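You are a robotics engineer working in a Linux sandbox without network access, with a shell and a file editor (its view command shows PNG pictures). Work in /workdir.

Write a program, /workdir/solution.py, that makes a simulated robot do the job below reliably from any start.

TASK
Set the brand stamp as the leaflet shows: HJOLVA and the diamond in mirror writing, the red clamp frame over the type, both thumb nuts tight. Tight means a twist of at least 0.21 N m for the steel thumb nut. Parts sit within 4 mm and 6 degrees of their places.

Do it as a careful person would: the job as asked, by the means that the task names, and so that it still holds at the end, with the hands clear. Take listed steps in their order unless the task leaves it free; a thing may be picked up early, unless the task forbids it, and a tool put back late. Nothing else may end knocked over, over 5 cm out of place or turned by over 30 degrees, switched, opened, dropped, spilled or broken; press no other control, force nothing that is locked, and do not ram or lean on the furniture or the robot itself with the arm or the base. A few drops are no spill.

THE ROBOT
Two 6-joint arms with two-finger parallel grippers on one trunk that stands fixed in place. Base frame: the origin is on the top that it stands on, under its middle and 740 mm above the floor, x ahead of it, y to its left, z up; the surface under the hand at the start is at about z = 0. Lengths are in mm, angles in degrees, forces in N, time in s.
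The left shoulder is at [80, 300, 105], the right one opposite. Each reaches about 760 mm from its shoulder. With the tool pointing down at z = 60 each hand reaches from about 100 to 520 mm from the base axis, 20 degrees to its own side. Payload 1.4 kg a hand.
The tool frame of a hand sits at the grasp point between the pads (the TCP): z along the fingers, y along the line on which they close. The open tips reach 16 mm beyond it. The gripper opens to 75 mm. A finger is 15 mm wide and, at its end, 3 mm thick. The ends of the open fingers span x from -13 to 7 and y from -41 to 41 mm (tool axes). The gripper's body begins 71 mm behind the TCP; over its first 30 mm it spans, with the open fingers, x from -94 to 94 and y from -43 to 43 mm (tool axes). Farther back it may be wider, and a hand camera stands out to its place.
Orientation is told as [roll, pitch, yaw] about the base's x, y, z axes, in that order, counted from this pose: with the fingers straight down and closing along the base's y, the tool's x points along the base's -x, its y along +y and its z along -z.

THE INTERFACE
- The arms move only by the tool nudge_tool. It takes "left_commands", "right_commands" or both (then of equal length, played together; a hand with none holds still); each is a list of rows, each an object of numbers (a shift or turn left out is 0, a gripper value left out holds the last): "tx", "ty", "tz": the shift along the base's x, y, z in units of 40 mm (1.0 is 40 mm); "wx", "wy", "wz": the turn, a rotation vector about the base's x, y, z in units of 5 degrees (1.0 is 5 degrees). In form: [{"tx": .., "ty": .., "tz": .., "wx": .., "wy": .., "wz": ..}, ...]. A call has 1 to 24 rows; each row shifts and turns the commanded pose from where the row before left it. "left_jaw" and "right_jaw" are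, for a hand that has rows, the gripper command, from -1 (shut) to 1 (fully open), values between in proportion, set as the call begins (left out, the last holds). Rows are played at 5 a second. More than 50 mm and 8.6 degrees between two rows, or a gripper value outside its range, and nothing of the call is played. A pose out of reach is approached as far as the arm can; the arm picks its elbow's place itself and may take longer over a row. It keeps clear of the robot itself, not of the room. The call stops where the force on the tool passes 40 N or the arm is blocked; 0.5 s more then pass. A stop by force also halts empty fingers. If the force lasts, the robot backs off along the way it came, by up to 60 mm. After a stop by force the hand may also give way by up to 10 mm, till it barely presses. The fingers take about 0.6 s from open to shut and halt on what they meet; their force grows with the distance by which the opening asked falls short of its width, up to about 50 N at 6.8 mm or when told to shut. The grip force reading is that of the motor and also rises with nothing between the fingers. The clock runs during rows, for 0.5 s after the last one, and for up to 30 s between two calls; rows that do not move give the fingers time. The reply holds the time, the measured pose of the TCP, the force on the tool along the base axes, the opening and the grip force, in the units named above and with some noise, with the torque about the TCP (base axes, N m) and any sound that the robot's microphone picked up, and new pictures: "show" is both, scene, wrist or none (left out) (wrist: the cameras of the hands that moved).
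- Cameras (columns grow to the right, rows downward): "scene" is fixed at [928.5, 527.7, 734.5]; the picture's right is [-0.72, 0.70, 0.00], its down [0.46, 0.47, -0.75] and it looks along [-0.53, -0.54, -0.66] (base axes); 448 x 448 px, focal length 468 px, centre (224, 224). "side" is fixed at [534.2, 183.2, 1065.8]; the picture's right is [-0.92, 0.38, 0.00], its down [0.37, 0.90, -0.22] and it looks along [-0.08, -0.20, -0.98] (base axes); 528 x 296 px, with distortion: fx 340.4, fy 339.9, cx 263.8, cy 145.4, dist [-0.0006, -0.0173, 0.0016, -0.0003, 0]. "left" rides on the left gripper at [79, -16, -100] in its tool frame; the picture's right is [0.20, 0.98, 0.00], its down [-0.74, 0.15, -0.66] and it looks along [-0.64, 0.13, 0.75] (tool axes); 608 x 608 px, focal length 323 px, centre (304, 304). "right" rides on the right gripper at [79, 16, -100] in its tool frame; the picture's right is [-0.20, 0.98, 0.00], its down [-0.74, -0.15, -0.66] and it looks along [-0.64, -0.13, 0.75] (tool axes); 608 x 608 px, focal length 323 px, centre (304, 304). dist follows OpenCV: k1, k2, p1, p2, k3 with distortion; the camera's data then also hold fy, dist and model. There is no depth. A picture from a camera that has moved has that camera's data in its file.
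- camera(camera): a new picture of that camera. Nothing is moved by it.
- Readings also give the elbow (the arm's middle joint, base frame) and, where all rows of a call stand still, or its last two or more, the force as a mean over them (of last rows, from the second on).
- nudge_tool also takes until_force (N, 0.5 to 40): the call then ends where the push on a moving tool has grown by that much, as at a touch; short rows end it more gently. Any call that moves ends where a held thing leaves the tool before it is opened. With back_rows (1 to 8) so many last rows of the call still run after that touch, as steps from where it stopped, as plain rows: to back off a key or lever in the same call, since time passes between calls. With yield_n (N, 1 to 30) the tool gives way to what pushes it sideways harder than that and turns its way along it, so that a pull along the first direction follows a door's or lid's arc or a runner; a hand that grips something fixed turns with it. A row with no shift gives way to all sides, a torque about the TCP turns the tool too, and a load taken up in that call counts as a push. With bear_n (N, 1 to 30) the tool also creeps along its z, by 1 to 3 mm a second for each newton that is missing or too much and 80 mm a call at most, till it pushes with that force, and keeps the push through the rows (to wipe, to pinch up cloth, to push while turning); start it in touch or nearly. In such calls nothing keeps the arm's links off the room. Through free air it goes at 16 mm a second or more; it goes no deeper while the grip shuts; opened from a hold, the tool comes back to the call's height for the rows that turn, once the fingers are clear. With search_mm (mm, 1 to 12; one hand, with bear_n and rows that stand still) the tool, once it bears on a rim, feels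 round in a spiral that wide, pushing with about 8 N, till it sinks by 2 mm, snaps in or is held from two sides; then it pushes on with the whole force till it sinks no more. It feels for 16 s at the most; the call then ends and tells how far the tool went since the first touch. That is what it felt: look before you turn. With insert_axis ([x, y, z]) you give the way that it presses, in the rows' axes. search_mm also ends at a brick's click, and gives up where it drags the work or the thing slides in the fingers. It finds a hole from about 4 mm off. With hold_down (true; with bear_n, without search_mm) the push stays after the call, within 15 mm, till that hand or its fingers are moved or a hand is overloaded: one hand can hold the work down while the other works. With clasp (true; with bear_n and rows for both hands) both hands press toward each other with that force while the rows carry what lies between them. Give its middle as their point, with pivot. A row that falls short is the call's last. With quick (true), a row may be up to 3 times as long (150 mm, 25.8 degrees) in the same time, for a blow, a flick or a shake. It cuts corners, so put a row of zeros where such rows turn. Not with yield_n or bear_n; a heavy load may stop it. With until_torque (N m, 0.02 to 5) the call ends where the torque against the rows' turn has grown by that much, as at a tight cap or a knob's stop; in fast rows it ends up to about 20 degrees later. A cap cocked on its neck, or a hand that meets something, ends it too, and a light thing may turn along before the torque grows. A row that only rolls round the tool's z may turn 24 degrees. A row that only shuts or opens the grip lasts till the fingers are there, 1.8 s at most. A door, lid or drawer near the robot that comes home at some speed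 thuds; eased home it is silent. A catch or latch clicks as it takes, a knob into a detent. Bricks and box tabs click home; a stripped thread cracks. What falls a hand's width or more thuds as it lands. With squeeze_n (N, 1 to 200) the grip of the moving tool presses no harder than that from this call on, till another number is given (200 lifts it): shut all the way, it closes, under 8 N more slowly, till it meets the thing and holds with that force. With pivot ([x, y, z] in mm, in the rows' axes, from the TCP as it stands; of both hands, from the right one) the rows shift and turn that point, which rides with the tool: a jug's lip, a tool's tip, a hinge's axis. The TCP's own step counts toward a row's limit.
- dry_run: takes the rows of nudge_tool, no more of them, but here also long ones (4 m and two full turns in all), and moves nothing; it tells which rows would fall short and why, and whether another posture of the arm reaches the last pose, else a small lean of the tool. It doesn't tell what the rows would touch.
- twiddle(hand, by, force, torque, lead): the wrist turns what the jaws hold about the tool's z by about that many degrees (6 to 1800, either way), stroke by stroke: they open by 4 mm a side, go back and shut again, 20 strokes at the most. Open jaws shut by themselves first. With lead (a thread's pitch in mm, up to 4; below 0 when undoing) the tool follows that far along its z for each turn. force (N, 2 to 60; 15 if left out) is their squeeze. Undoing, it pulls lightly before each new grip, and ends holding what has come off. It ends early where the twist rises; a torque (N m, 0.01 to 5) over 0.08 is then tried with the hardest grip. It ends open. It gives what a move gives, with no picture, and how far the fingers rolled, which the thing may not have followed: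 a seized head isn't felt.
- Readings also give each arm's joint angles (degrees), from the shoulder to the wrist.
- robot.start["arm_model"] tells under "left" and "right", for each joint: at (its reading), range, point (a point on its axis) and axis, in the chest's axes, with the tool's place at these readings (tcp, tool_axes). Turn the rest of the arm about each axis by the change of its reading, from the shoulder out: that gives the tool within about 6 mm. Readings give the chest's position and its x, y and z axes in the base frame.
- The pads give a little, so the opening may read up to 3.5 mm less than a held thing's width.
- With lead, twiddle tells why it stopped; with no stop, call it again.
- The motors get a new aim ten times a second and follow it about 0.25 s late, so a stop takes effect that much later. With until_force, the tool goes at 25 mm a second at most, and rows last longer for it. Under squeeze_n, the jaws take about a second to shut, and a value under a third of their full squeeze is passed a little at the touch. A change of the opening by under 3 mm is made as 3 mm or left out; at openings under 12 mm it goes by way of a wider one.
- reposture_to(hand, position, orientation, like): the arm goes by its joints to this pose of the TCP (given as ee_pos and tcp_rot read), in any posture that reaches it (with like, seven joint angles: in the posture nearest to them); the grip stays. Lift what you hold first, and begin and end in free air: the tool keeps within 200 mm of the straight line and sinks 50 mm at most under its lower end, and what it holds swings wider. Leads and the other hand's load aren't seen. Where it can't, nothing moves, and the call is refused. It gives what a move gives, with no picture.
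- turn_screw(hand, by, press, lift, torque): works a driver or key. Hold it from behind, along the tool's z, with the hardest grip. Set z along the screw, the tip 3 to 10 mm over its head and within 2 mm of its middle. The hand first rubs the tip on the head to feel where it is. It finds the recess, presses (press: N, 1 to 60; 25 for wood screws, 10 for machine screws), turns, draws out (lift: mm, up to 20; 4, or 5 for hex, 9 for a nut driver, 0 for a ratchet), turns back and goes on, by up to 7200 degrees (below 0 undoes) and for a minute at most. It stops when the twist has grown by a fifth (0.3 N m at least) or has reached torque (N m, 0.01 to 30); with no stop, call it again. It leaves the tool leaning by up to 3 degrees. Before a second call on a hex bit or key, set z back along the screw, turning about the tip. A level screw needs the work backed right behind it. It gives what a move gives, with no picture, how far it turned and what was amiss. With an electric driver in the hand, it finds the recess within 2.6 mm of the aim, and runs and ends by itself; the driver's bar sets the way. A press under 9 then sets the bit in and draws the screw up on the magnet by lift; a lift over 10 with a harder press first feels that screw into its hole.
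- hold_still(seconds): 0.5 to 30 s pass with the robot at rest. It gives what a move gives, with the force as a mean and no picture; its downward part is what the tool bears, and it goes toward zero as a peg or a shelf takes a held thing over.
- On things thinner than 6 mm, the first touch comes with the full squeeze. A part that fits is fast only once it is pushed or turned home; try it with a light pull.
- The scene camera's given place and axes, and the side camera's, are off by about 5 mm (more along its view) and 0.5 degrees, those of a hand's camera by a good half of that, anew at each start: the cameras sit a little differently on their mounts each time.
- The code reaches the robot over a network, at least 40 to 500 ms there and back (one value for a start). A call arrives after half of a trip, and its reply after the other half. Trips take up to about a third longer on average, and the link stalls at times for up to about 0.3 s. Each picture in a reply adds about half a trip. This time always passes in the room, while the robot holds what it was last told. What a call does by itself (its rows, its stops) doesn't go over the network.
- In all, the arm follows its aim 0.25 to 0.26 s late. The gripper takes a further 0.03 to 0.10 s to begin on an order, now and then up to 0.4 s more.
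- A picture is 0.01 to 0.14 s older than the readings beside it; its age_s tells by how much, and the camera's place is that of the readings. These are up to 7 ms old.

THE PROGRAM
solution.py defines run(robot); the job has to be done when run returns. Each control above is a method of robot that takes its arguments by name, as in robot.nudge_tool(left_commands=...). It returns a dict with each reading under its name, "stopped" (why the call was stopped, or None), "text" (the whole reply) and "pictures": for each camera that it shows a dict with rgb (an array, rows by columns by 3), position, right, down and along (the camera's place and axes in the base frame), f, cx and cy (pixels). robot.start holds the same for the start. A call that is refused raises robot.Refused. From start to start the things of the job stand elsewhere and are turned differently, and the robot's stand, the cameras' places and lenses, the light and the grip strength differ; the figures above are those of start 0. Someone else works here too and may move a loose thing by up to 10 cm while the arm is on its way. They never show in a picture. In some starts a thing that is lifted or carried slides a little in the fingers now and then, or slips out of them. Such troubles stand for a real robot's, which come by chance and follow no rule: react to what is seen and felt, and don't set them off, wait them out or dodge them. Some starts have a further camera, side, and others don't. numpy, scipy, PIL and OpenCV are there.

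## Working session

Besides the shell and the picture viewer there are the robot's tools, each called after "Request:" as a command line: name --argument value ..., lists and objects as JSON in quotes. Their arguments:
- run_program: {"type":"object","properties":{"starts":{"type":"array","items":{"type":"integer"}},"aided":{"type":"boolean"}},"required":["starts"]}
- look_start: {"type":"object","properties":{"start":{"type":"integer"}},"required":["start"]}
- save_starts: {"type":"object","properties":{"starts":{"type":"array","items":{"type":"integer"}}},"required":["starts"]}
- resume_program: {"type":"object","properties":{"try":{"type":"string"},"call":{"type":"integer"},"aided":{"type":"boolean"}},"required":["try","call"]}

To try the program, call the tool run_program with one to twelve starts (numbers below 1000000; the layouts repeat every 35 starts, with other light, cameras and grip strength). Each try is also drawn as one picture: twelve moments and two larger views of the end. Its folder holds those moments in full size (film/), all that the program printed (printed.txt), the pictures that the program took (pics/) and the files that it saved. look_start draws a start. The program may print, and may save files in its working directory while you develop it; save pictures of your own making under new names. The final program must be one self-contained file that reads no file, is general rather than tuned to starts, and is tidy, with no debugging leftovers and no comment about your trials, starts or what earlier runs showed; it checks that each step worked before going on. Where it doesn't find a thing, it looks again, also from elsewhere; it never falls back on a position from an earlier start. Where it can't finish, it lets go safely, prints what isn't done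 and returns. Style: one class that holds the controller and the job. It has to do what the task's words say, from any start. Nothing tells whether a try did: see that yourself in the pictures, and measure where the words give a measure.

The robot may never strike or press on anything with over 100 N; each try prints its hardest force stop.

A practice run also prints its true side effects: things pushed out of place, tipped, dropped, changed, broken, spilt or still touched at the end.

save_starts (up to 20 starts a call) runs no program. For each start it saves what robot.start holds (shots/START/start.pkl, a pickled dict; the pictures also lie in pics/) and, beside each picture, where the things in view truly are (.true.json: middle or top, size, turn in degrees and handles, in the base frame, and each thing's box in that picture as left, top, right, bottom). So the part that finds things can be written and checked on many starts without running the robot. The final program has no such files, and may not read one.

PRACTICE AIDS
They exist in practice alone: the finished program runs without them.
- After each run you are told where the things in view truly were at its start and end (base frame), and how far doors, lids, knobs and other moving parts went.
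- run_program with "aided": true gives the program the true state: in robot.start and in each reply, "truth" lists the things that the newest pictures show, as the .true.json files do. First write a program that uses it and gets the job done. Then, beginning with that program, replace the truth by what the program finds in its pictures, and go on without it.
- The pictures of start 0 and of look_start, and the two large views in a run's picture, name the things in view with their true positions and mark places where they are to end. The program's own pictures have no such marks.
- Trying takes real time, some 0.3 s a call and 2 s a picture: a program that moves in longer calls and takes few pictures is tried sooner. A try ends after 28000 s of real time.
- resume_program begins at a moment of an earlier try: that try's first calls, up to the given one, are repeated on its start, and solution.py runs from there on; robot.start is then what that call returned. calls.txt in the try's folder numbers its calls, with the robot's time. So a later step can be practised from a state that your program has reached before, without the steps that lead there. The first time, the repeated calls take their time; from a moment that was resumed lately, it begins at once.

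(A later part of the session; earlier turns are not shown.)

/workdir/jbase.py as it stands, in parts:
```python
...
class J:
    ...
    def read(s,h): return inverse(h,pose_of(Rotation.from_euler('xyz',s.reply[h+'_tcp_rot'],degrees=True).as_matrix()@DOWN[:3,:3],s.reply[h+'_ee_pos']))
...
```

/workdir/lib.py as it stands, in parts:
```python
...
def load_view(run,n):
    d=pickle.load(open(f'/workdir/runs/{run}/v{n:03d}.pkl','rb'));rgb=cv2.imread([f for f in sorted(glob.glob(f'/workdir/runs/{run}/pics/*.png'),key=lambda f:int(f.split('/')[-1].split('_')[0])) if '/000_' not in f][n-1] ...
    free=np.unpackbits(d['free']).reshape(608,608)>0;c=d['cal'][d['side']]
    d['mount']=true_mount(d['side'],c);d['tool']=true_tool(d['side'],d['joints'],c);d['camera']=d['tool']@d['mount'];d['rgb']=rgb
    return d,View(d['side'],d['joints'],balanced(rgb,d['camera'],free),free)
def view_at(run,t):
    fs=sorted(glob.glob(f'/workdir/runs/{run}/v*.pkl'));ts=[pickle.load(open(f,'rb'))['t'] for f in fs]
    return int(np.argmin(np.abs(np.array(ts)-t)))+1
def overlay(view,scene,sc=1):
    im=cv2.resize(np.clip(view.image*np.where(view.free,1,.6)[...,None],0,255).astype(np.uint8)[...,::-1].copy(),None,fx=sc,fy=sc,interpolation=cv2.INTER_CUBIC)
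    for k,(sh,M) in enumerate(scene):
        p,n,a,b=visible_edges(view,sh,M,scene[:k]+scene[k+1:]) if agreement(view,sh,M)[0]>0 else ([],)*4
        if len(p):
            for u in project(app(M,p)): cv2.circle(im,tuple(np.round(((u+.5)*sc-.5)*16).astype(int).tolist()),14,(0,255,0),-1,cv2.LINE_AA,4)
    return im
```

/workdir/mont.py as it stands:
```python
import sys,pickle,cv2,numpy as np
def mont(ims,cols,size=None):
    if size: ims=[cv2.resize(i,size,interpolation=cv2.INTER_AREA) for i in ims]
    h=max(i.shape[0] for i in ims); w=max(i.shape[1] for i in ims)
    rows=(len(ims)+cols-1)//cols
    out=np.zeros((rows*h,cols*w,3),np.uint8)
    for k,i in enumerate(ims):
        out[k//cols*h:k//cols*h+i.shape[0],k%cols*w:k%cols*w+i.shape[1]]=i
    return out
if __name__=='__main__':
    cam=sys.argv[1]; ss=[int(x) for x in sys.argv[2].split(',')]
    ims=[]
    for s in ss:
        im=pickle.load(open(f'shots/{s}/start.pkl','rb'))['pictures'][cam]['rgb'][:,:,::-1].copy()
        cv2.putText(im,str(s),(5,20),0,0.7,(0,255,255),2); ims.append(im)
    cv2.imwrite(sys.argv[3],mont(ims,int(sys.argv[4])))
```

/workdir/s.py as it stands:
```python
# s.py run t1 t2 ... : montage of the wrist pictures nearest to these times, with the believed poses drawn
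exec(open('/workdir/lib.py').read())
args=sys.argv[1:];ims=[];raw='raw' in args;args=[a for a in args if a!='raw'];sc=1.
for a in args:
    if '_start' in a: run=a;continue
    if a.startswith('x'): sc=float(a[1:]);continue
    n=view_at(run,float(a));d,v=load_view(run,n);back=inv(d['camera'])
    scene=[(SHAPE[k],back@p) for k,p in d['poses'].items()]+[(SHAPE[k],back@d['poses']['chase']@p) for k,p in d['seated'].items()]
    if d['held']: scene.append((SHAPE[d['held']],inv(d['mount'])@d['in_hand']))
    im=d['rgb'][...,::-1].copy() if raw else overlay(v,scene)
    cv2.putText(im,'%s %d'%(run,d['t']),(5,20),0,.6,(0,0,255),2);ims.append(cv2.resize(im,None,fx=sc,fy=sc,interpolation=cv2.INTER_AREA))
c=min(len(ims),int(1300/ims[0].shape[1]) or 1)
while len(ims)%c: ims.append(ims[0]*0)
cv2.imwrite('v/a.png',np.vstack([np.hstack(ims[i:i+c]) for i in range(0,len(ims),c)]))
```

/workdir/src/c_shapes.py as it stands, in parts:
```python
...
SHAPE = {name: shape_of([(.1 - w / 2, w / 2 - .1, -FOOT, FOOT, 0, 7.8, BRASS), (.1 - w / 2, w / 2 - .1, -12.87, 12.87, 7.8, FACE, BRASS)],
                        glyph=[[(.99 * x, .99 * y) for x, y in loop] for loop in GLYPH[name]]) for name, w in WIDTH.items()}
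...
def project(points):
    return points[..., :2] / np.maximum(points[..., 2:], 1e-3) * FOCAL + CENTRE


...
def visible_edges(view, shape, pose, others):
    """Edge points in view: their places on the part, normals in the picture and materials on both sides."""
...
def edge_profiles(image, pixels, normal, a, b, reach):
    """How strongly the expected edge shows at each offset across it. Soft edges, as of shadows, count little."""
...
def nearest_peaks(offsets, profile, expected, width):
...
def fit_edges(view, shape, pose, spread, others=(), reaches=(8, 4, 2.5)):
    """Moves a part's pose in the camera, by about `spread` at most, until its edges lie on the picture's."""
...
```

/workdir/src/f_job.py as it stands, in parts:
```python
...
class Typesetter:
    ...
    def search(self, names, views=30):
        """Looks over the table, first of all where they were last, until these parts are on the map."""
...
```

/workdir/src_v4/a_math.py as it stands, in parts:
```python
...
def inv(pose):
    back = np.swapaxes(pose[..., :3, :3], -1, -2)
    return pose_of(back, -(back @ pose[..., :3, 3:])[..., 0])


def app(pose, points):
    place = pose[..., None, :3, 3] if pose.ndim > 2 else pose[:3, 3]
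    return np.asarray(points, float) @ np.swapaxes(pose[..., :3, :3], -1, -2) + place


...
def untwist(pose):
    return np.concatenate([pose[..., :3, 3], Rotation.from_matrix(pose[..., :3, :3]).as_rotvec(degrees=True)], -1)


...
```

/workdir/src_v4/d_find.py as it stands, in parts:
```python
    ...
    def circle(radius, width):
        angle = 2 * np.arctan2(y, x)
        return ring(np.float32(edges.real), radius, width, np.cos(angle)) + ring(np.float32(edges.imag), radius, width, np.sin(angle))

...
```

View /workdir/v/a.png

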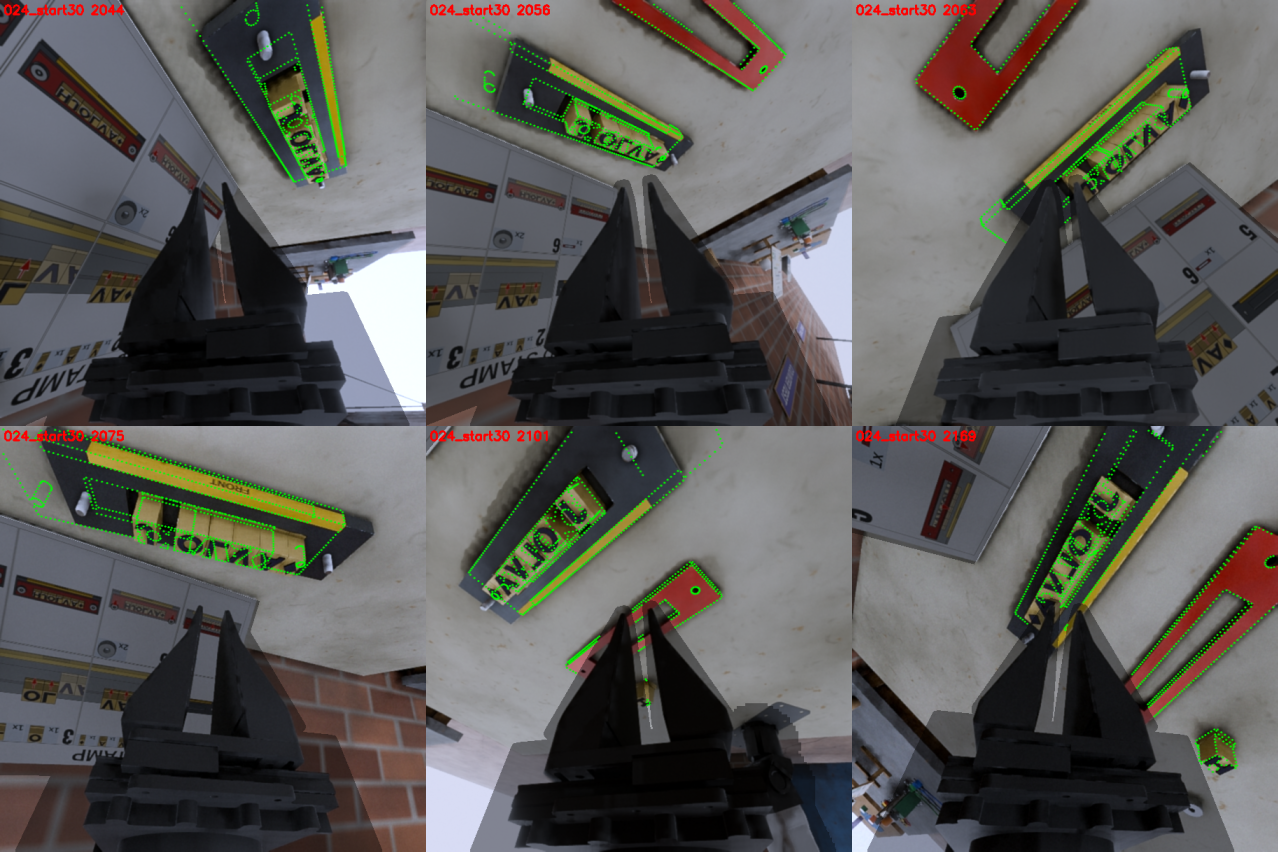

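```bash
cd /workdir; export OMP_NUM_THREADS=1 OPENBLAS_NUM_THREADS=1; n=$(grep -n "PLAN nut 2" runs/024_start33/log.txt | head -1 | cut -d: -f1); tail -n +$n runs/024_start33/log.txt | cut -c1-140 | head -90; echo; n=$(grep -n "DROP frame" runs/024_start25/log.txt | head -1 | cut -d: -f1); tail -n +$n runs/024_start25/log.txt | cut -c1-140 | head -75
```

```text
1462 PLAN nut 2 3.2 right [-1.5 -1.2 18.5  3.5 -9.6 39.9] 0.0 52.0 True
1471 look right
1471   saw chase q 0.97 n 40 s 1 
1471   saw nut 2 q 0.98 n 52 s 2 
1474 look right
1474   no chase q 1.00 n 33 [0.2 0.8]
1474   saw nut 2 q 0.98 n 52 s 7 
1481   pre [-1.2 -0.9  0.1  0.2 -0.  -0.1]
1483   shut 26.6
1486 FIT nut 2
1487 DROP nut 2 [ 315.7 -111.9   82.8]
1491 TROUBLE dropped on purpose
1491 CHECKPOINT 815 nut 2
1497 look right
1497   saw chase q 0.97 n 80 s 4 
1497   saw nut 2 q 0.98 n 51 s inf [ 311.3 -109.9    6.6    0.8   -3.3   -0. ]
1497 PLAN nut 2 2.9 right [-1.5 -1.2 18.5  3.5 -9.6 39.9] 0.0 52.0 True
1502 look right
1502   saw chase q 1.00 n 73 s 3 
1502   saw nut 2 q 0.89 n 53 s 17 
1510 look right
1510   no nut 1 q 0.72 n 53 [1. 1.]
1510   saw chase q 0.97 n 119 s 5 
1510   saw nut 2 q 0.85 n 52 s 48 
1513   pre [-0.8  0.9  0.4  0.1 -0.1  0.1]
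1515   shut 28.5
1518 FIT nut 2
1521 look right
1521   no nut 2 q 0.64 n 45 [0.8 0.9]
1521   saw chase q 0.91 n 117 s 5 
1521   chase [-0.6 -1.2  0.5] -0.08 118
1533   hover [122.9   7.2  43.9   0.    0.1 119.9]
1535   land  [121.9   7.3  37.3   0.3   0.1 120.1]
1536   touch [122.    7.1  36.9   0.3   0.1 120.1]
1548   hover [120.9   1.3  43.6  -0.3  -0.2 120. ]
1550   land  [122.4  -0.5  35.1  -0.5  -0.2 120. ]
1551   touch [125.   -4.2  29.6  -1.5   0.2 120. ]
1556   wiggled [123.7  -4.3  28.7  -1.3   0.8 120.2]
1561   wiggled [130.4 -10.5  27.7  -4.1   1.  120.1]
1571   hover [118.1   2.3  46.4   0.2  -0.2 120.1]
1574   land  [119.   -1.9  35.3  -0.    0.3 119.9]
1575   touch [120.3  -4.   29.   -1.6   0.8 119.8]
1580 look right
1580   saw chase q 0.86 n 106 s 6 
1580   no nut 2 q 0.71 n 68 [1.  0.9]
1585 look right
1585   saw chase q 0.95 n 132 s 5 
1585   no nut 2 q 0.71 n 69 [1.  0.9]
1590 look right
1590   no chase q 0.74 n 38 [0.3 0.8]
1590   no nut 2 q 0.68 n 50 [1.  0.8]
1590 TROUBLE the nut 2 does not sit right
1590 CHECKPOINT 879 nut 2
1597 look right
1597   saw chase q 0.86 n 129 s 8 
1597   astray nut 2 [364.2 -81.6  17.6   9.3  -2.1   0.2] tilt 10 q 0.84 n 37
1602 look right
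1602   no chase q 0.80 n 142 [0.2 0.6]
1602   astray nut 2 [366.7 -84.3  19.8   9.8  -2.2   0.2] tilt 10 q 0.92 n 25
1602 TROUBLE the fingers cannot get at the nut 2
1602 CHECKPOINT 887 nut 2
1608 look right
1608   no chase q 0.80 n 155 [0.3 0.6]
1608   astray nut 2 [367.3 -83.   18.8  10.4  -2.1   0.2] tilt 11 q 0.94 n 31
1608 TROUBLE the fingers cannot get at the nut 2
1608 CHECKPOINT 892 nut 2
1614 look right
1614   no chase q 0.79 n 146 [0.2 0.6]
1614   astray nut 2 [367.2 -82.7  19.2  11.1  -2.    0.2] tilt 11 q 0.93 n 30
1614 TROUBLE the fingers cannot get at the nut 2
1614 CHECKPOINT 897 nut 2
1620 look right
1620   saw chase q 0.84 n 161 s 3 
1620   astray nut 2 [367.1 -82.8  18.7  11.7  -2.3   0.2] tilt 12 q 0.94 n 33
1620 TROUBLE the fingers cannot get at the nut 2
1620 CHECKPOINT 902 nut 2
1626 look right
1626   saw chase q 0.86 n 163 s 2 
1626   astray nut 2 [367.6 -81.6  17.   12.6  -2.5   0.2] tilt 13 q 0.94 n 32
1626 TROUBLE the fingers cannot get at the nut 2
1626 CHECKPOINT 907 nut 2
1632 look right
1632   no chase q 0.82 n 147 [0.2 0.6]
1632   astray nut 2 [367.6 -81.8  17.   13.2  -2.3   0.2] tilt 13 q 0.93 n 29
1632 TROUBLE the fingers cannot get at the nut 2
1632 CHECKPOINT 912 nut 2
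1638 look right
1638   saw chase q 0.86 n 157 s 2 
1638   astray nut 2 [367.6 -80.9  16.5  14.4  -2.1   0.3] tilt 15 q 0.91 n 35
1638 TROUBLE the fingers cannot get at the nut 2

 924 DROP frame [376.8  67.   82.5]
 928 TROUBLE dropped on purpose
 928 CHECKPOINT 545 frame
 934 look left
 934   no chase q 0.73 n 233 [0.2 0.7]
 934   saw frame q 0.99 n 155 s inf [337.5  37.4   7.4 -14.9 -15.7  94.5]
 934 PLAN frame 7.7 right [ -5.5   0.   18.9   0.  -30.    0. ] 0.0 75.0 True
 946 look right
 946   saw chase q 0.93 n 238 s 35 
 946   astray frame [337.4  37.9   9.6 -15.  -17.   94.2] tilt 20 q 0.95 n 107
 951 look right
 951   saw chase q 0.91 n 195 s 62 
 951   astray frame [338.   37.7   9.  -16.  -17.9  94.1] tilt 21 q 0.87 n 204
 957   pre [ 0.4  0.  -5.1  0.   0.5  0.3]
 959   shut 53.3
 962 FIT frame
 966 look right
 966   no frame q 0.65 n 176 [0.1 0.9]
 966   no chase q 0.90 n 60 [0.  0.6]
 966   no chase q 0.92 n 60 [0.  0.6]
 966   no chase q 0.90 n 61 [0.  0.6]
 966   chase [0. 0. 0.] -0.00 None
 974   hover [   0.2   -4.    53.1    0.3   15.7 -179.1]
 979   wall [   0.8   -0.9   43.2    0.3   15.  -179.2]
 985   down [ -2.    1.   41.7   1.    0.  179.6]
 991   down [ -3.2   0.2  41.2   1.5  -0.3 179.8]
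 998   down [ -3.   -0.8  42.3   1.8  -1.4 179.9]
1005   down [  -8.7    1.4   41.4   -2.4    1.2 -179.8]
1013   down [  -7.8    0.2   42.2   -3.4    2.1 -179.4]
1022   down [  -8.5    1.3   41.1   -1.6   -0.  -179.8]
1030   down [  5.7  -1.2  38.4  -0.9  -0.3 179.7]
1036   down [  4.6  -0.7  38.5  -0.6  -1.2 179.7]
1036 TROUBLE the frame does not go down
1036 CHECKPOINT 593 frame
1039 FIT frame
1042 look right
1042   in hand [ 8.  -0.1 -0.8 -1.5 -0.4 -0.1] q 0.78 n 195
1042   no chase q 0.94 n 64 [0.  0.7]
1042   no chase q 0.94 n 64 [0.  0.6]
1042   no chase q 0.95 n 62 [0.  0.6]
1042   chase [0. 0. 0.] -0.00 None
1056   hover [  1.2  -3.4  49.9  -0.8 -15.  179.1]
1060   wall [  2.5  -2.   43.1  -1.2 -15.7 178.7]
1066   down [ -1.6  -0.   41.2  -0.6  -0.6 179.6]
1073   down [ -0.9   0.4  40.8   0.3  -0.2 179.3]
1079   down [ -3.7  -1.   41.8   1.3  -1.7 179.8]
1086   down [ -11.4    1.2   41.3   -1.9    0.6 -179.7]
1094   down [  -9.6   -0.4   41.6   -3.2    2.2 -179.2]
1103   down [ -12.     0.8   40.3   -2.1    0.7 -179.6]
1111   down [  -3.8   -5.8   44.7   -2.2   -0.6 -179.6]
1117   down [   1.2   -1.    42.1    0.5    1.6 -179.9]
1117 TROUBLE the frame does not go down
1117 CHECKPOINT 627 frame
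1120 FIT frame
1124 look right
1124   no frame q 0.63 n 171 [0.1 0.9]
1124   no chase q 0.90 n 61 [0.  0.5]
1124   no chase q 0.92 n 60 [0.  0.5]
1124   no chase q 0.92 n 60 [0.  0.6]
1124   chase [0. 0. 0.] -0.00 None
1137   hover [  1.2  -6.1  53.1  -0.6 -15.1 179.1]
1141   wall [  -0.5   -4.6   43.3    0.2   14.7 -179.1]
1148   down [ -1.   -1.1  40.8   1.    0.6 179.4]
1154   down [ -0.7  -0.9  40.3   1.4   0.4 179.4]
1160   down [  0.3  -1.1  41.5   1.7  -0.7 179.6]
1168   down [  -8.3   -0.1   41.    -1.9    0.4 -179.8]
1176   down [  -5.8   -0.4   41.2   -3.2    1.8 -179.4]
1184   down [  -8.2    0.7   40.6   -2.2    0.5 -179.4]
1192   down [  8.7  -0.7  36.5  -1.3  -1.4 179.6]
1198   down [  8.6  -1.2  33.4  -1.9  -1.5 179.9]
1201   down [   6.9   -1.4   16.     1.7   -0.2 -179.9]
1208 look right
1208   saw chase q 0.97 n 185 s 6 
1208   chase [-0.5 -0.5  0. ] -0.04 184
1208   seat frame [-5.4  1.2  1.5  7.9  0.2 -0.1] q 0.95 n 129 ray -5.0
```

```bash
cd /workdir; export OMP_NUM_THREADS=1 OPENBLAS_NUM_THREADS=1; rm -f v/a.png; python3 s.py x0.7 024_start33 1510 1521 1580 1597 024_start25 951 966 1042 1124 1208; n=$(grep -n "seat frame" runs/024_start25/log.txt | head -1 | cut -d: -f1); tail -n +$n runs/024_start25/log.txt | cut -c1-140 | head -20
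```

```text
1208   seat frame [-5.4  1.2  1.5  7.9  0.2 -0.1] q 0.95 n 129 ray -5.0
1218 look left
1218   saw chase q 0.99 n 275 s 6 
1218   saw nut 1 q 1.00 n 52 s 3 
1218   saw nut 2 q 0.98 n 52 s 6 
1218   chase [-0.4 -0.9  0.1] -0.10 274
1218   seat frame [ 1.3  0.4 -0.4 -0.   0.1 -0.2] q 0.78 n 205 ray 0.1
1218 CHECKPOINT 671 nut 1
1218 PLAN nut 1 3.6 right [ -3.5  -1.3  18.9   3.5 -19.8  19.8] 0.0 52.0 True
1228 look right
1228   saw chase q 1.00 n 60 s 8 
1228   saw nut 1 q 0.94 n 52 s 20 
1235 look right
1235   saw chase q 1.00 n 43 s 7 
1235   saw nut 1 q 0.98 n 55 s 8 
1241   pre [-1.2 -0.9  1.4  0.2 -0.1  0.1]
1242   shut 26.7
1245 FIT nut 1
1247 DROP nut 1 [408.1 -67.3  80.3]
1250 TROUBLE dropped on purpose
```

View /workdir/v/a.png

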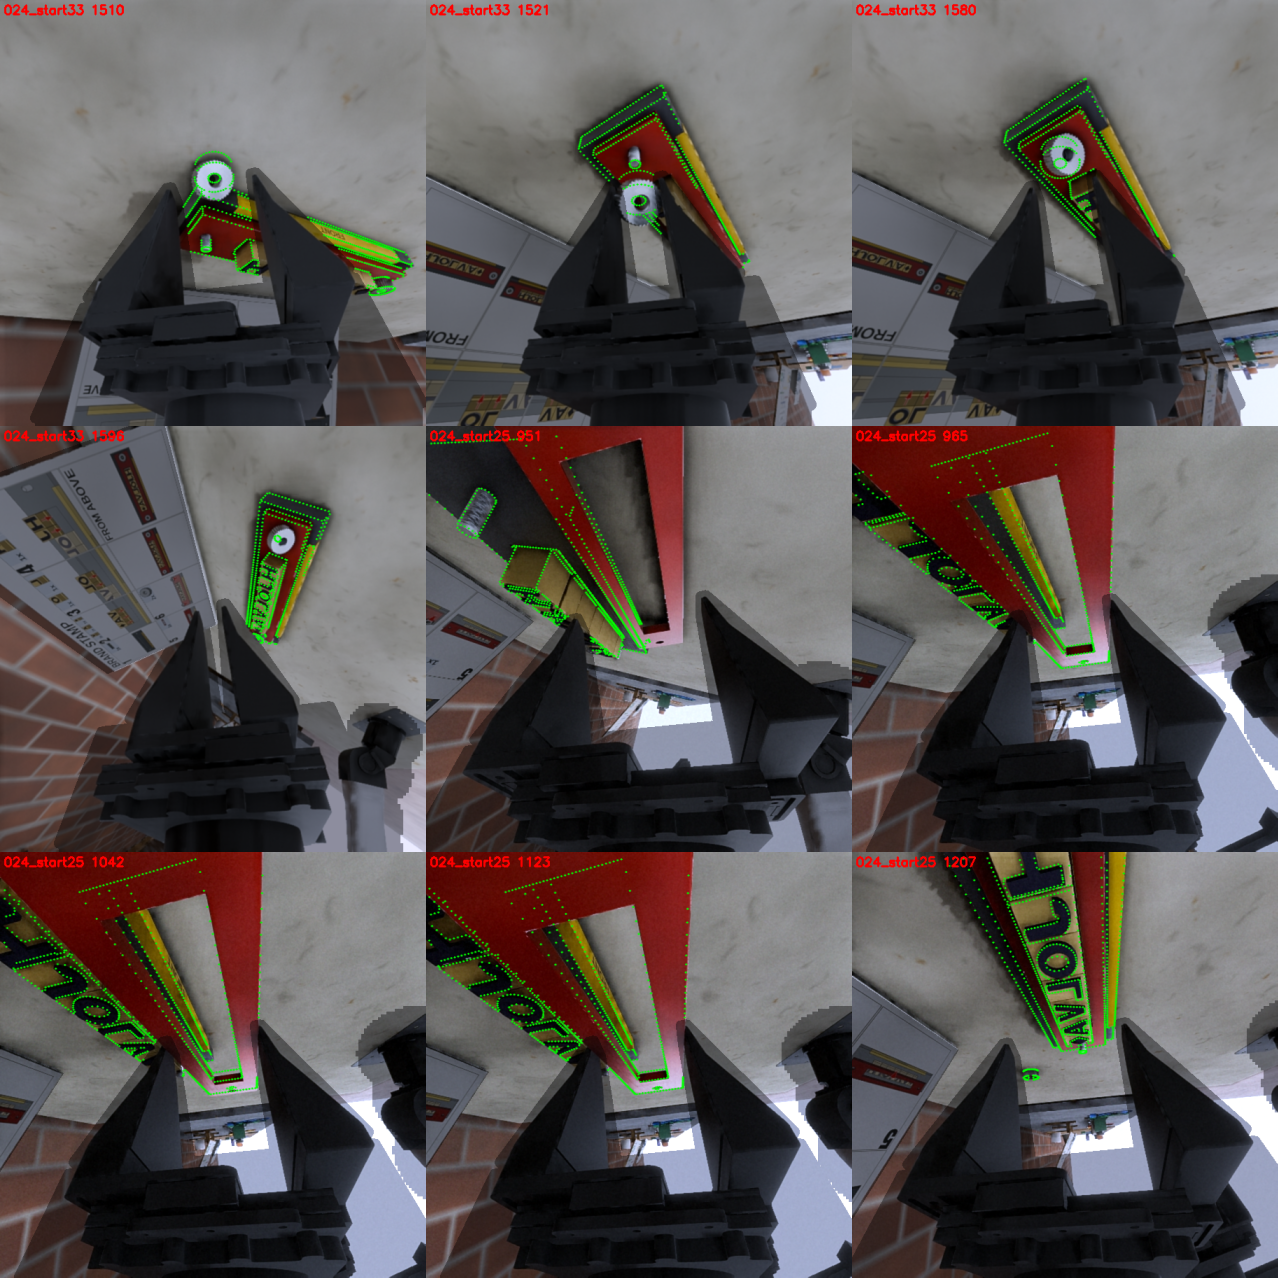

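```bash
cd /workdir; cat > t61.py <<'E'
import glob,re,collections
c=collections.Counter();big=[]
for run in sorted(glob.glob('runs/02[0-4]_start*')+glob.glob('runs/018_start*')):
    L=open(run+'/log.txt').read().splitlines()
    for i,l in enumerate(L):
        m=re.match(r' *(\d+) FIT (.*)',l)
        if m:
            j=next((k for k in range(i+1,min(i+4,len(L))) if 'look' in L[k] or 'DROP' in L[k] or 'TROUBLE' in L[k]),None)
            if j is None or 'look' not in L[j]: continue
            kind='nut' if 'nut' in m[2] else 'frame' if m[2]=='frame' else 'type'
            ok='in hand' in L[j+1]
            c[kind,ok]+=1
            if not ok: print(run,L[j+1])
            else:
                v=[float(x) for x in re.search(r'\[(.*)\]',L[j+1])[1].split()];q=float(re.search(r'q (\S+)',L[j+1])[1])
                if max(map(abs,v))>5 or q<.8: print('   ',run,m[2],L[j+1])
print(c)
E
python3 t61.py
```

```text
runs/018_start14  603   no nut 1 q 1.00 n 16 [0.6 1. ]
runs/018_start34  644   no frame q 0.65 n 160 [0.1 0.9]
runs/018_start5  590   no frame q 0.68 n 144 [0.4 0.9]
runs/018_start5  637   no frame q 0.69 n 142 [0.3 0.9]
runs/018_start5  684   saw chase q 0.97 n 80 s 155 [403.7 111.5  12.3   2.6  -2.4 -93.3]
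runs/018_start5  727   no frame q 0.67 n 143 [0.4 0.9]
runs/018_start5  774   no frame q 0.68 n 142 [0.4 0.9]
runs/018_start7  886   saw chase q 0.96 n 126 s 7 
    runs/020_start0 nut 2 1409   in hand [-6.7 -0.8 -1.7 -0.4  1.1  0. ] q 0.98 n 43
    runs/020_start32 nut 2 1554   in hand [ 9.1  1.9 -2.6 -0.4  1.6 -0. ] q 1.00 n 19
    runs/021_start3 L  542   in hand [ 0.8 -0.6 -0.6 -0.7 -5.9 -1.3] q 0.99 n 68
runs/022_start18  350   no L q 0.68 n 59 [0.8 0.9]
    runs/022_start19 L  450   in hand [-5.8  2.3 -4.6  0.5 -4.5 -0.2] q 0.82 n 51
runs/022_start20 1370   no nut 2 q 1.00 n 16 [0.6 1. ]
    runs/022_start21 H  601   in hand [-2.5 -0.2 -5.6  0.4  4.8 -0.7] q 0.96 n 57
    runs/022_start22 nut 1  728   in hand [ 5.7  0.6 -3.1  0.  -1.2 -0. ] q 1.00 n 47
    runs/022_start23 frame  893   in hand [-0.3  0.1 -0.8  0.5  0.2 -0.1] q 0.70 n 148
    runs/022_start24 frame  899   in hand [-2.6 -0.1 -1.6  1.8 -1.6 -0.2] q 0.68 n 142
    runs/022_start24 nut 1  980   in hand [ 5.6 -1.6 -2.2  0.4  1.3 -0. ] q 0.91 n 35
runs/022_start24 1347   no nut 2 q 1.00 n 14 [0.5 1. ]
    runs/022_start25 nut 2 1032   in hand [ 4.7  0.9 -5.1  0.1 -0.9  0. ] q 0.98 n 48
    runs/024_start19 L  614   in hand [-5.8  2.  -5.1  0.2 -5.  -0.4] q 0.92 n 48
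runs/024_start25  491   no L q 0.77 n 56 [0.8 1. ]
runs/024_start25  966   no frame q 0.65 n 176 [0.1 0.9]
    runs/024_start25 frame 1042   in hand [ 8.  -0.1 -0.8 -1.5 -0.4 -0.1] q 0.78 n 195
runs/024_start25 1124   no frame q 0.63 n 171 [0.1 0.9]
    runs/024_start25 nut 1 1283   in hand [-0.4  5.1 -2.8  1.   0.5  0. ] q 0.93 n 46
    runs/024_start30 L 1362   in hand [-5.3  1.9 -4.5  0.9 -5.  -0.8] q 0.85 n 54
runs/024_start33 1521   no nut 2 q 0.64 n 45 [0.8 0.9]
runs/024_start33 1713   saw chase q 0.98 n 95 s 37 
Counter({('type', True): 242, ('nut', True): 62, ('frame', True): 33, ('frame', False): 8, ('nut', False): 6, ('type', False): 2})
```

```bash
cd /workdir; export OMP_NUM_THREADS=1 OPENBLAS_NUM_THREADS=1; cat > t62.py <<'E'
exec(open('/workdir/lib.py').read())
ims=[]
for run,t in [('022_start19',450),('024_start19',614),('022_start18',350),('022_start21',601),('018_start34',644),('022_start23',893),('022_start24',899),('022_start24',1347),('022_start22',728)]:
    d,v=load_view(run,view_at(run,t));back=inv(d['camera'])
    others=[(SHAPE['chase'],back@d['poses']['chase'])]+[(SHAPE[k],back@d['poses']['chase']@p) for k,p in d['seated'].items()]
    p0=inv(d['mount'])@d['in_hand'];sh=SHAPE[d['held']]
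    f=fit_edges(v,sh,p0,[1,1,1,1,1,1],others,(3,2.5));print(run,t,f and ('%.2f %d'%(f.quality,f.count),untwist(inv(p0)@f.pose)))
    im=overlay(v,[(sh,p0)],2) if d['held']!='frame' else overlay(v,[(sh,p0)]+others[:0],1)
    if d['held']!='frame':
        c=(2*project(app(p0,sh.middle))).astype(int);im=im[c[1]-200:c[1]+200,c[0]-200:c[0]+200]
    ims.append(cv2.resize(im,(420,420),interpolation=cv2.INTER_AREA))
cv2.imwrite('v/a.png',np.vstack([np.hstack(ims[i:i+3]) for i in (0,3,6)]))
E
rm -f v/a.png; python3 t62.py; grep -A14 "450 look" runs/022_start19/log.txt | cut -c1-120
```

```text
022_start19 450 ('0.85 54', array([ 0.22,  0.02,  0.36, -0.3 ,  0.54,  0.01]))
024_start19 614 ('0.86 49', array([-0.36, -0.  , -0.56,  0.09,  0.87,  0.38]))
022_start18 350 ('0.73 59', array([-0.51, -0.02,  0.11,  0.04,  0.56,  0.01]))
022_start21 601 ('0.68 59', array([-0.17, -0.02, -0.69,  0.36,  0.51, -0.09]))
018_start34 644 ('0.50 164', array([-0.44,  0.25, -1.14,  0.63, -0.38, -0.09]))
022_start23 893 ('0.70 148', array([-0.25,  0.11, -0.63,  0.32,  0.16, -0.07]))
022_start24 899 ('0.68 142', array([-0.34, -0.17, -1.69,  0.81, -0.97, -0.1 ]))
022_start24 1347 ('0.93 14', array([ 0.35,  0.2 ,  0.2 ,  0.06, -0.21,  0.  ]))
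022_start22 728 ('0.93 45', array([ 1.12, -0.1 ,  0.77, -0.04,  1.03, -0.  ]))
 450 look right
 450   in hand [-5.8  2.3 -4.6  0.5 -4.5 -0.2] q 0.82 n 51
 450   saw chase q 0.95 n 157 s 10 
 450   chase [0.1 0.5 1. ] -0.11 156
 460   hover [ 3.3  3.  24.4  6.  -0.   0.2] x 3.7
 466   wall [ 9.8  2.1  7.4  6.3 -1.  -0.6]
 470   down [10.5  1.6  4.   0.  -1.5 -0.5]
 473   packed [-8.7  1.4 12.4  0.9  1.   0.2] x -1.3
 479 look right
 479   saw chase q 0.92 n 191 s 12 
 479   chase [-0.7  0.5  0.9] 0.01 190
 479   seat L [-0.4  0.5 -1.3  0.6  0.9  0.3] q 0.98 n 60 ray 1.2
 479 CHECKPOINT 241 O
 479 PLAN O 8.8 left [  1.9  -0.   32.   15.7  -0.  179.3] 0.0 50.0 True
 491 look left
```

View /workdir/v/a.png

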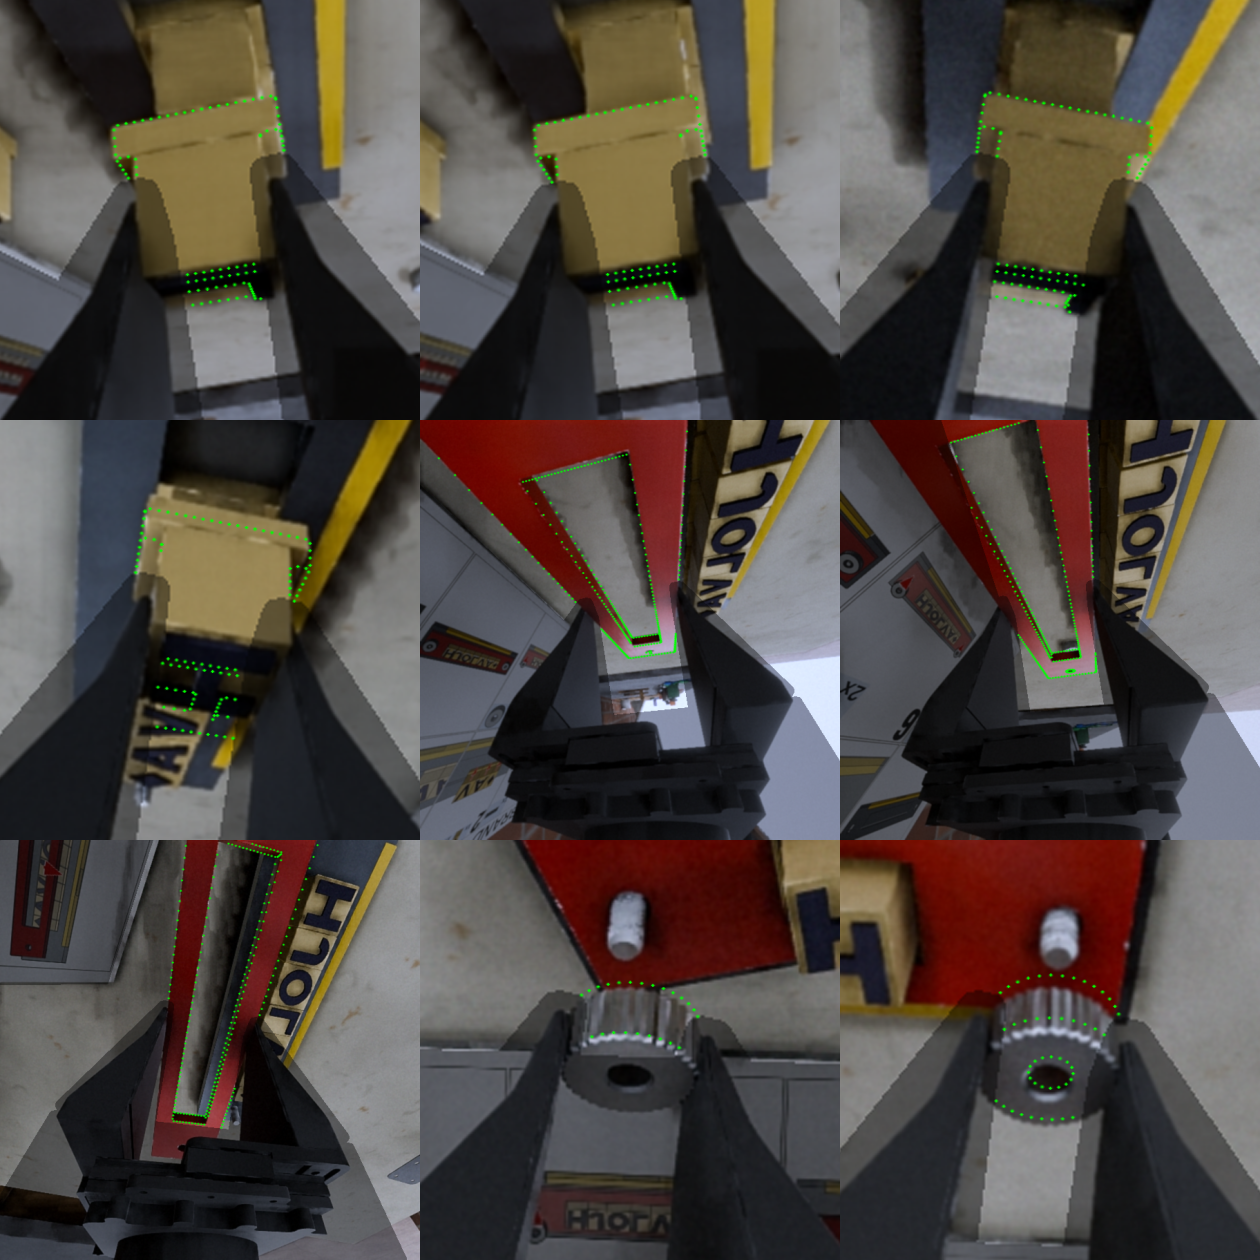

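```bash
cd /workdir; export OMP_NUM_THREADS=1 OPENBLAS_NUM_THREADS=1; cat > t63.py <<'E'
exec(open('/workdir/lib.py').read())
ims=[]
for run,t in [('018_start34',644),('022_start23',893),('022_start24',899),('018_start5',590)]:
    d,v=load_view(run,view_at(run,t));back=inv(d['camera'])
    others=[(SHAPE['chase'],back@d['poses']['chase'])]+[(SHAPE[k],back@d['poses']['chase']@p) for k,p in d['seated'].items()]
    p0=inv(d['mount'])@d['in_hand'];sh=SHAPE[d['held']]
    f=fit_edges(v,sh,p0,[6,6,6,3,5,3],others,(8,5,3,2.5));print(run,t,f and ('%.2f %d'%(f.quality,f.count),untwist(inv(p0)@f.pose)))
    p,n,a,b=visible_edges(v,sh,f.pose,others);px=project(app(f.pose,p));o,pr=edge_profiles(v.image,px,n,a,b,3.5);m,s=nearest_peaks(o,pr,np.zeros(len(p)),1)
    im=cv2.resize(np.clip(v.image*1.3,0,255).astype(np.uint8)[...,::-1],None,fx=1.5,fy=1.5)
    for u,mm,ss,aa,bb in zip(px,m,s,a,b):
        if aa!=bb: cv2.circle(im,tuple(np.round(u*1.5).astype(int).tolist()),2,(0,255,0) if abs(mm)<1.3 and ss>9 else (255,0,0) if ss<=9 else (0,255,255),-1)
    ims.append(im[:620,130:760])
cv2.imwrite('v/a.png',np.vstack([np.hstack(ims[i:i+2]) for i in (0,2)]))
E
rm -f v/a.png; python3 t63.py
```

```text
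018_start34 644 ('0.65 160', array([ 0.63,  0.33, -1.28,  0.66, -0.47, -0.15]))
022_start23 893 ('0.70 148', array([-0.34,  0.14, -0.8 ,  0.46,  0.21, -0.08]))
022_start24 899 ('0.53 101', array([-0.44, -0.05, -1.99,  0.85, -1.11, -0.11]))
018_start5 590 ('0.56 95', array([ 0.79, -0.12,  0.16,  0.88, -0.4 , -0.02]))
```

View /workdir/v/a.png

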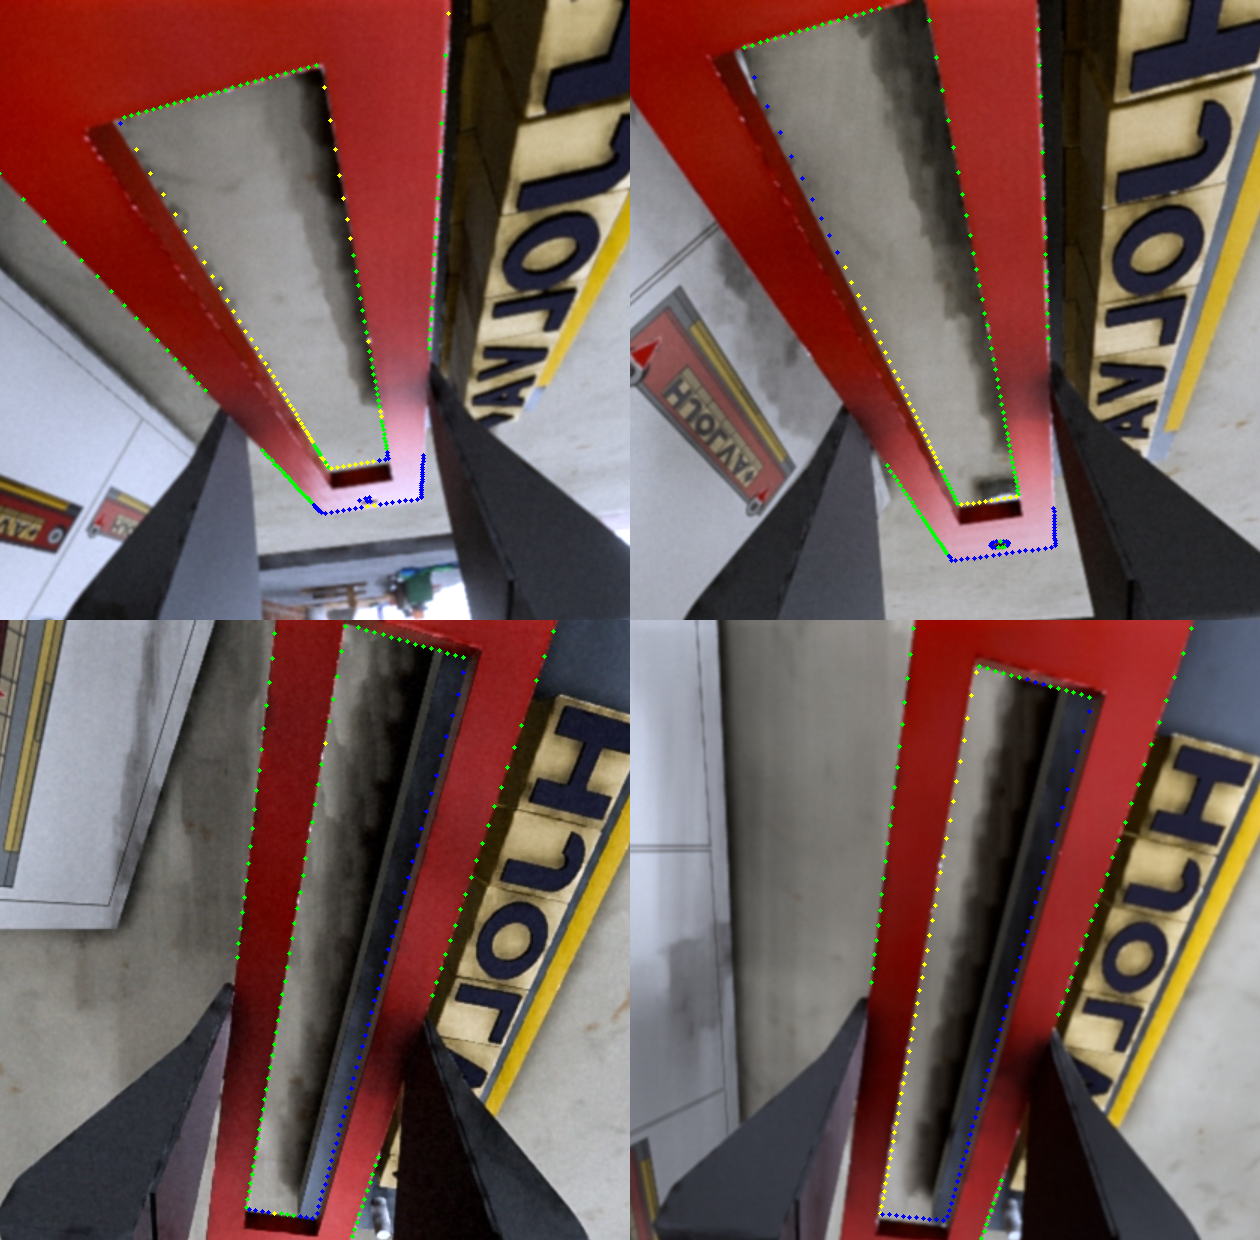

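```bash
cd /workdir; for a in "020_start0 1409" "020_start32 1554" "022_start22 728" "022_start24 980" "022_start25 1032" "024_start25 1283" "022_start21 601"; do set -- $a; echo == $a; grep -A22 "^ *$2   in hand" runs/$1/log.txt | grep -v "saw\|  no \|look" | cut -c1-100 | head -12; done
```

```text
== 020_start0 1409
1409   in hand [-6.7 -0.8 -1.7 -0.4  1.1  0. ] q 0.98 n 43
1409   chase [-0.1  1.5  0.5] 0.01 50
1414   hover [-114.     6.5   42.8   -0.1   -0.   139.9]
1416   land  [-115.6    8.1   35.5    0.3   -0.   139.8]
1417   touch [-115.7    7.9   35.2    0.2   -0.   139.8]
1423   hover [-119.4   -0.5   42.8    0.1   -0.   140.3]
1426   land  [-120.8   -0.2   34.7    0.1    0.1  140.3]
1427   touch [-121.3   -0.2   34.4    0.2   -0.1  140.2]
1432   chase [-0.1  1.2  0.4] 0.00 41
1432   seat nut 2 [ 3.4 -1.8 -2.8 -0.7 -1.4 -0. ] q 0.94 n 66 ray 4.8
1432 STROKE nut 2 18.9 ['right', 0, np.int64(528), np.int64(352)]
1446   chase [ 1.8 -0.3  1.6] -0.01 94
== 020_start32 1554
1554   in hand [ 9.1  1.9 -2.6 -0.4  1.6 -0. ] q 1.00 n 19
1554   chase [-0.1 -0.1  0. ] -0.09 70
1563   hover [-117.1    7.8   42.1   -0.3   -0.1  140.1]
1564   land  [-118.2    7.6   38.6    0.5    0.3  139.9]
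1566   touch [-117.9    7.1   38.1    0.6    0.3  140.1]
1576   hover [-119.7    1.2   43.4   -0.1    0.1  139.7]
1578   land  [-122.7    0.5   39.4    1.4    0.9  139.5]
1579   touch [-122.7    0.1   38.8    1.3    0.9  139.5]
1585   wiggled [-123.2    0.5   38.6    1.5    0.9  139.4]
1590   wiggled [-123.6    1.1   38.5    1.6    0.9  139.4]
1595   hover [-118.1    0.3   43.9   -0.     0.4  139.8]
1597   land  [-117.3   -1.    38.4    0.2    0.5  139.9]
== 022_start22 728
 728   in hand [ 5.7  0.6 -3.1  0.  -1.2 -0. ] q 1.00 n 47
 728   chase [ 0.1  0.1 -0.7] -0.05 82
 743   hover [ 128.8   -1.2   43.2    0.4    0.1 -100.1]
 745   land  [ 129.4    0.6   35.9    0.4    0.  -100.2]
 746   touch [ 129.5    0.7   35.7    0.5   -0.1 -100.3]
 760   hover [119.3  -0.9  43.7   0.1  -0.  -99.8]
 762   land  [120.4  -0.9  34.1   0.2  -0.  -99.7]
 763   touch [120.4  -0.8  34.    0.3  -0.  -99.7]
 769   chase [ 0.1  0.2 -0.1] -0.10 96
 769   seat nut 1 [ 0.2 -1.1 -1.1 -1.6 -0.3  0.1] q 1.00 n 66 ray 1.6
 769 STROKE nut 1 16.3 ['left', 10, np.int64(704), np.int64(528)]
 777   chase [-0.1 -0.6  1.5] -0.00 85
== 022_start24 980
 980   in hand [ 5.6 -1.6 -2.2  0.4  1.3 -0. ] q 0.91 n 35
 980   chase [ 0.4  0.4 -1.1] -0.02 151
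 992   hover [-129.3    1.7   43.     0.     0.    99.9]
 994   land  [-128.2    0.2   36.9   -0.3    0.    99.8]
 995   touch [-128.     0.1   36.7   -0.4   -0.    99.8]
1001   hover [-120.7    0.9   43.5    0.     0.2  100.2]
1003   land  [-121.4   -0.    39.1    0.3    0.4  100.3]
1004   touch [-119.7    1.7   34.9    0.5   -0.3  100.3]
1010   chase [ 0.5  0.2 -1.8] -0.00 129
1010   seat nut 1 [-0.1  3.3 -2.7 -1.1  2.1  0. ] q 1.00 n 65 ray 4.2
1010 STROKE nut 1 17.3 ['left', 10, np.int64(528), np.int64(352)]
1016   chase [ 0.2 -0.5  0.9] -0.01 87
== 022_start25 1032
1032   in hand [ 4.7  0.9 -5.1  0.1 -0.9  0. ] q 0.98 n 48
1032   chase [-0.6 -0.1  1. ] 0.01 73
1043   hover [-126.7    5.5   45.2    0.1   -0.4   59.8]
1045   land  [-126.5    2.6   33.4   -0.4   -0.1   59.7]
1046   touch [-126.4    2.5   33.2   -0.4   -0.1   59.7]
1056   hover [-120.7   -0.7   42.4   -0.2    0.3   59.8]
1058   land  [-120.1    0.6   34.6    0.1   -0.1   59.8]
1060   touch [-120.1    0.4   34.3    0.1   -0.1   59.7]
1064   chase [-0.3 -0.1  0.8] -0.07 119
1064   seat nut 2 [ 0.7  2.7 -3.8 -0.1  3.1  0.1] q 0.97 n 63 ray 4.7
1064 STROKE nut 2 16.2 ['left', 10, np.int64(520), np.int64(344)]
1071   chase [-0.2 -0.   0.9] 0.05 86
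== 024_start25 1283
1283   in hand [-0.4  5.1 -2.8  1.   0.5  0. ] q 0.93 n 46
1283   chase [-0.6 -0.9  0.8] -0.04 124
1294   hover [123.2   7.1  42.   -0.3   0.   60.2]
1296   land  [122.9   6.9  35.2  -0.    0.1  60.3]
1297   touch [122.8   6.7  34.9  -0.2   0.2  60.4]
1301   hover [120.5   0.4  43.3  -0.4  -0.2  59.7]
1303   land  [119.2  -1.4  38.7  -0.1   0.2  59.7]
1304   touch [119.1  -1.6  38.4  -0.1   0.3  59.7]
1310   wiggled [119.3  -1.9  38.2  -0.2   0.3  59.7]
1315   wiggled [118.    0.8  33.9   0.4   0.3  59.7]
1320   chase [-0.7 -0.5  1.4] -0.05 122
1320   seat nut 1 [-3.2  2.2 -4.8  0.4  1.   0.1] q 0.97 n 67 ray 6.1
== 022_start21 601
 601   in hand [-2.5 -0.2 -5.6  0.4  4.8 -0.7] q 0.96 n 57
 601   chase [0.2 0.5 1.6] 0.06 167
 613   hover [74.8 -3.1 26.2 -5.9  0.1  0. ] x 75.7
 620   wall [71.1  0.4 14.1 -6.   0.2  0.2]
 623   down [70.9  0.3 12.9 -0.1 -0.   0. ]
 623   packed [70.9  0.3 12.9 -0.1 -0.   0. ] x 70.7
 629   chase [0.1 0.7 1.4] 0.23 246
 629   seat H [-0.8 -0.3 -1.8 -0.3  0.5  0.1] q 0.97 n 79 ray 1.9
 629 CHECKPOINT 354 nut 1
 629 CHECKPOINT 354 nut 2
 629 CHECKPOINT 354 frame
 629 PLAN frame 6.2 left [  3.8  -0.   18.9  31.3  -0.  177.3] 0.0 75.0 True
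```

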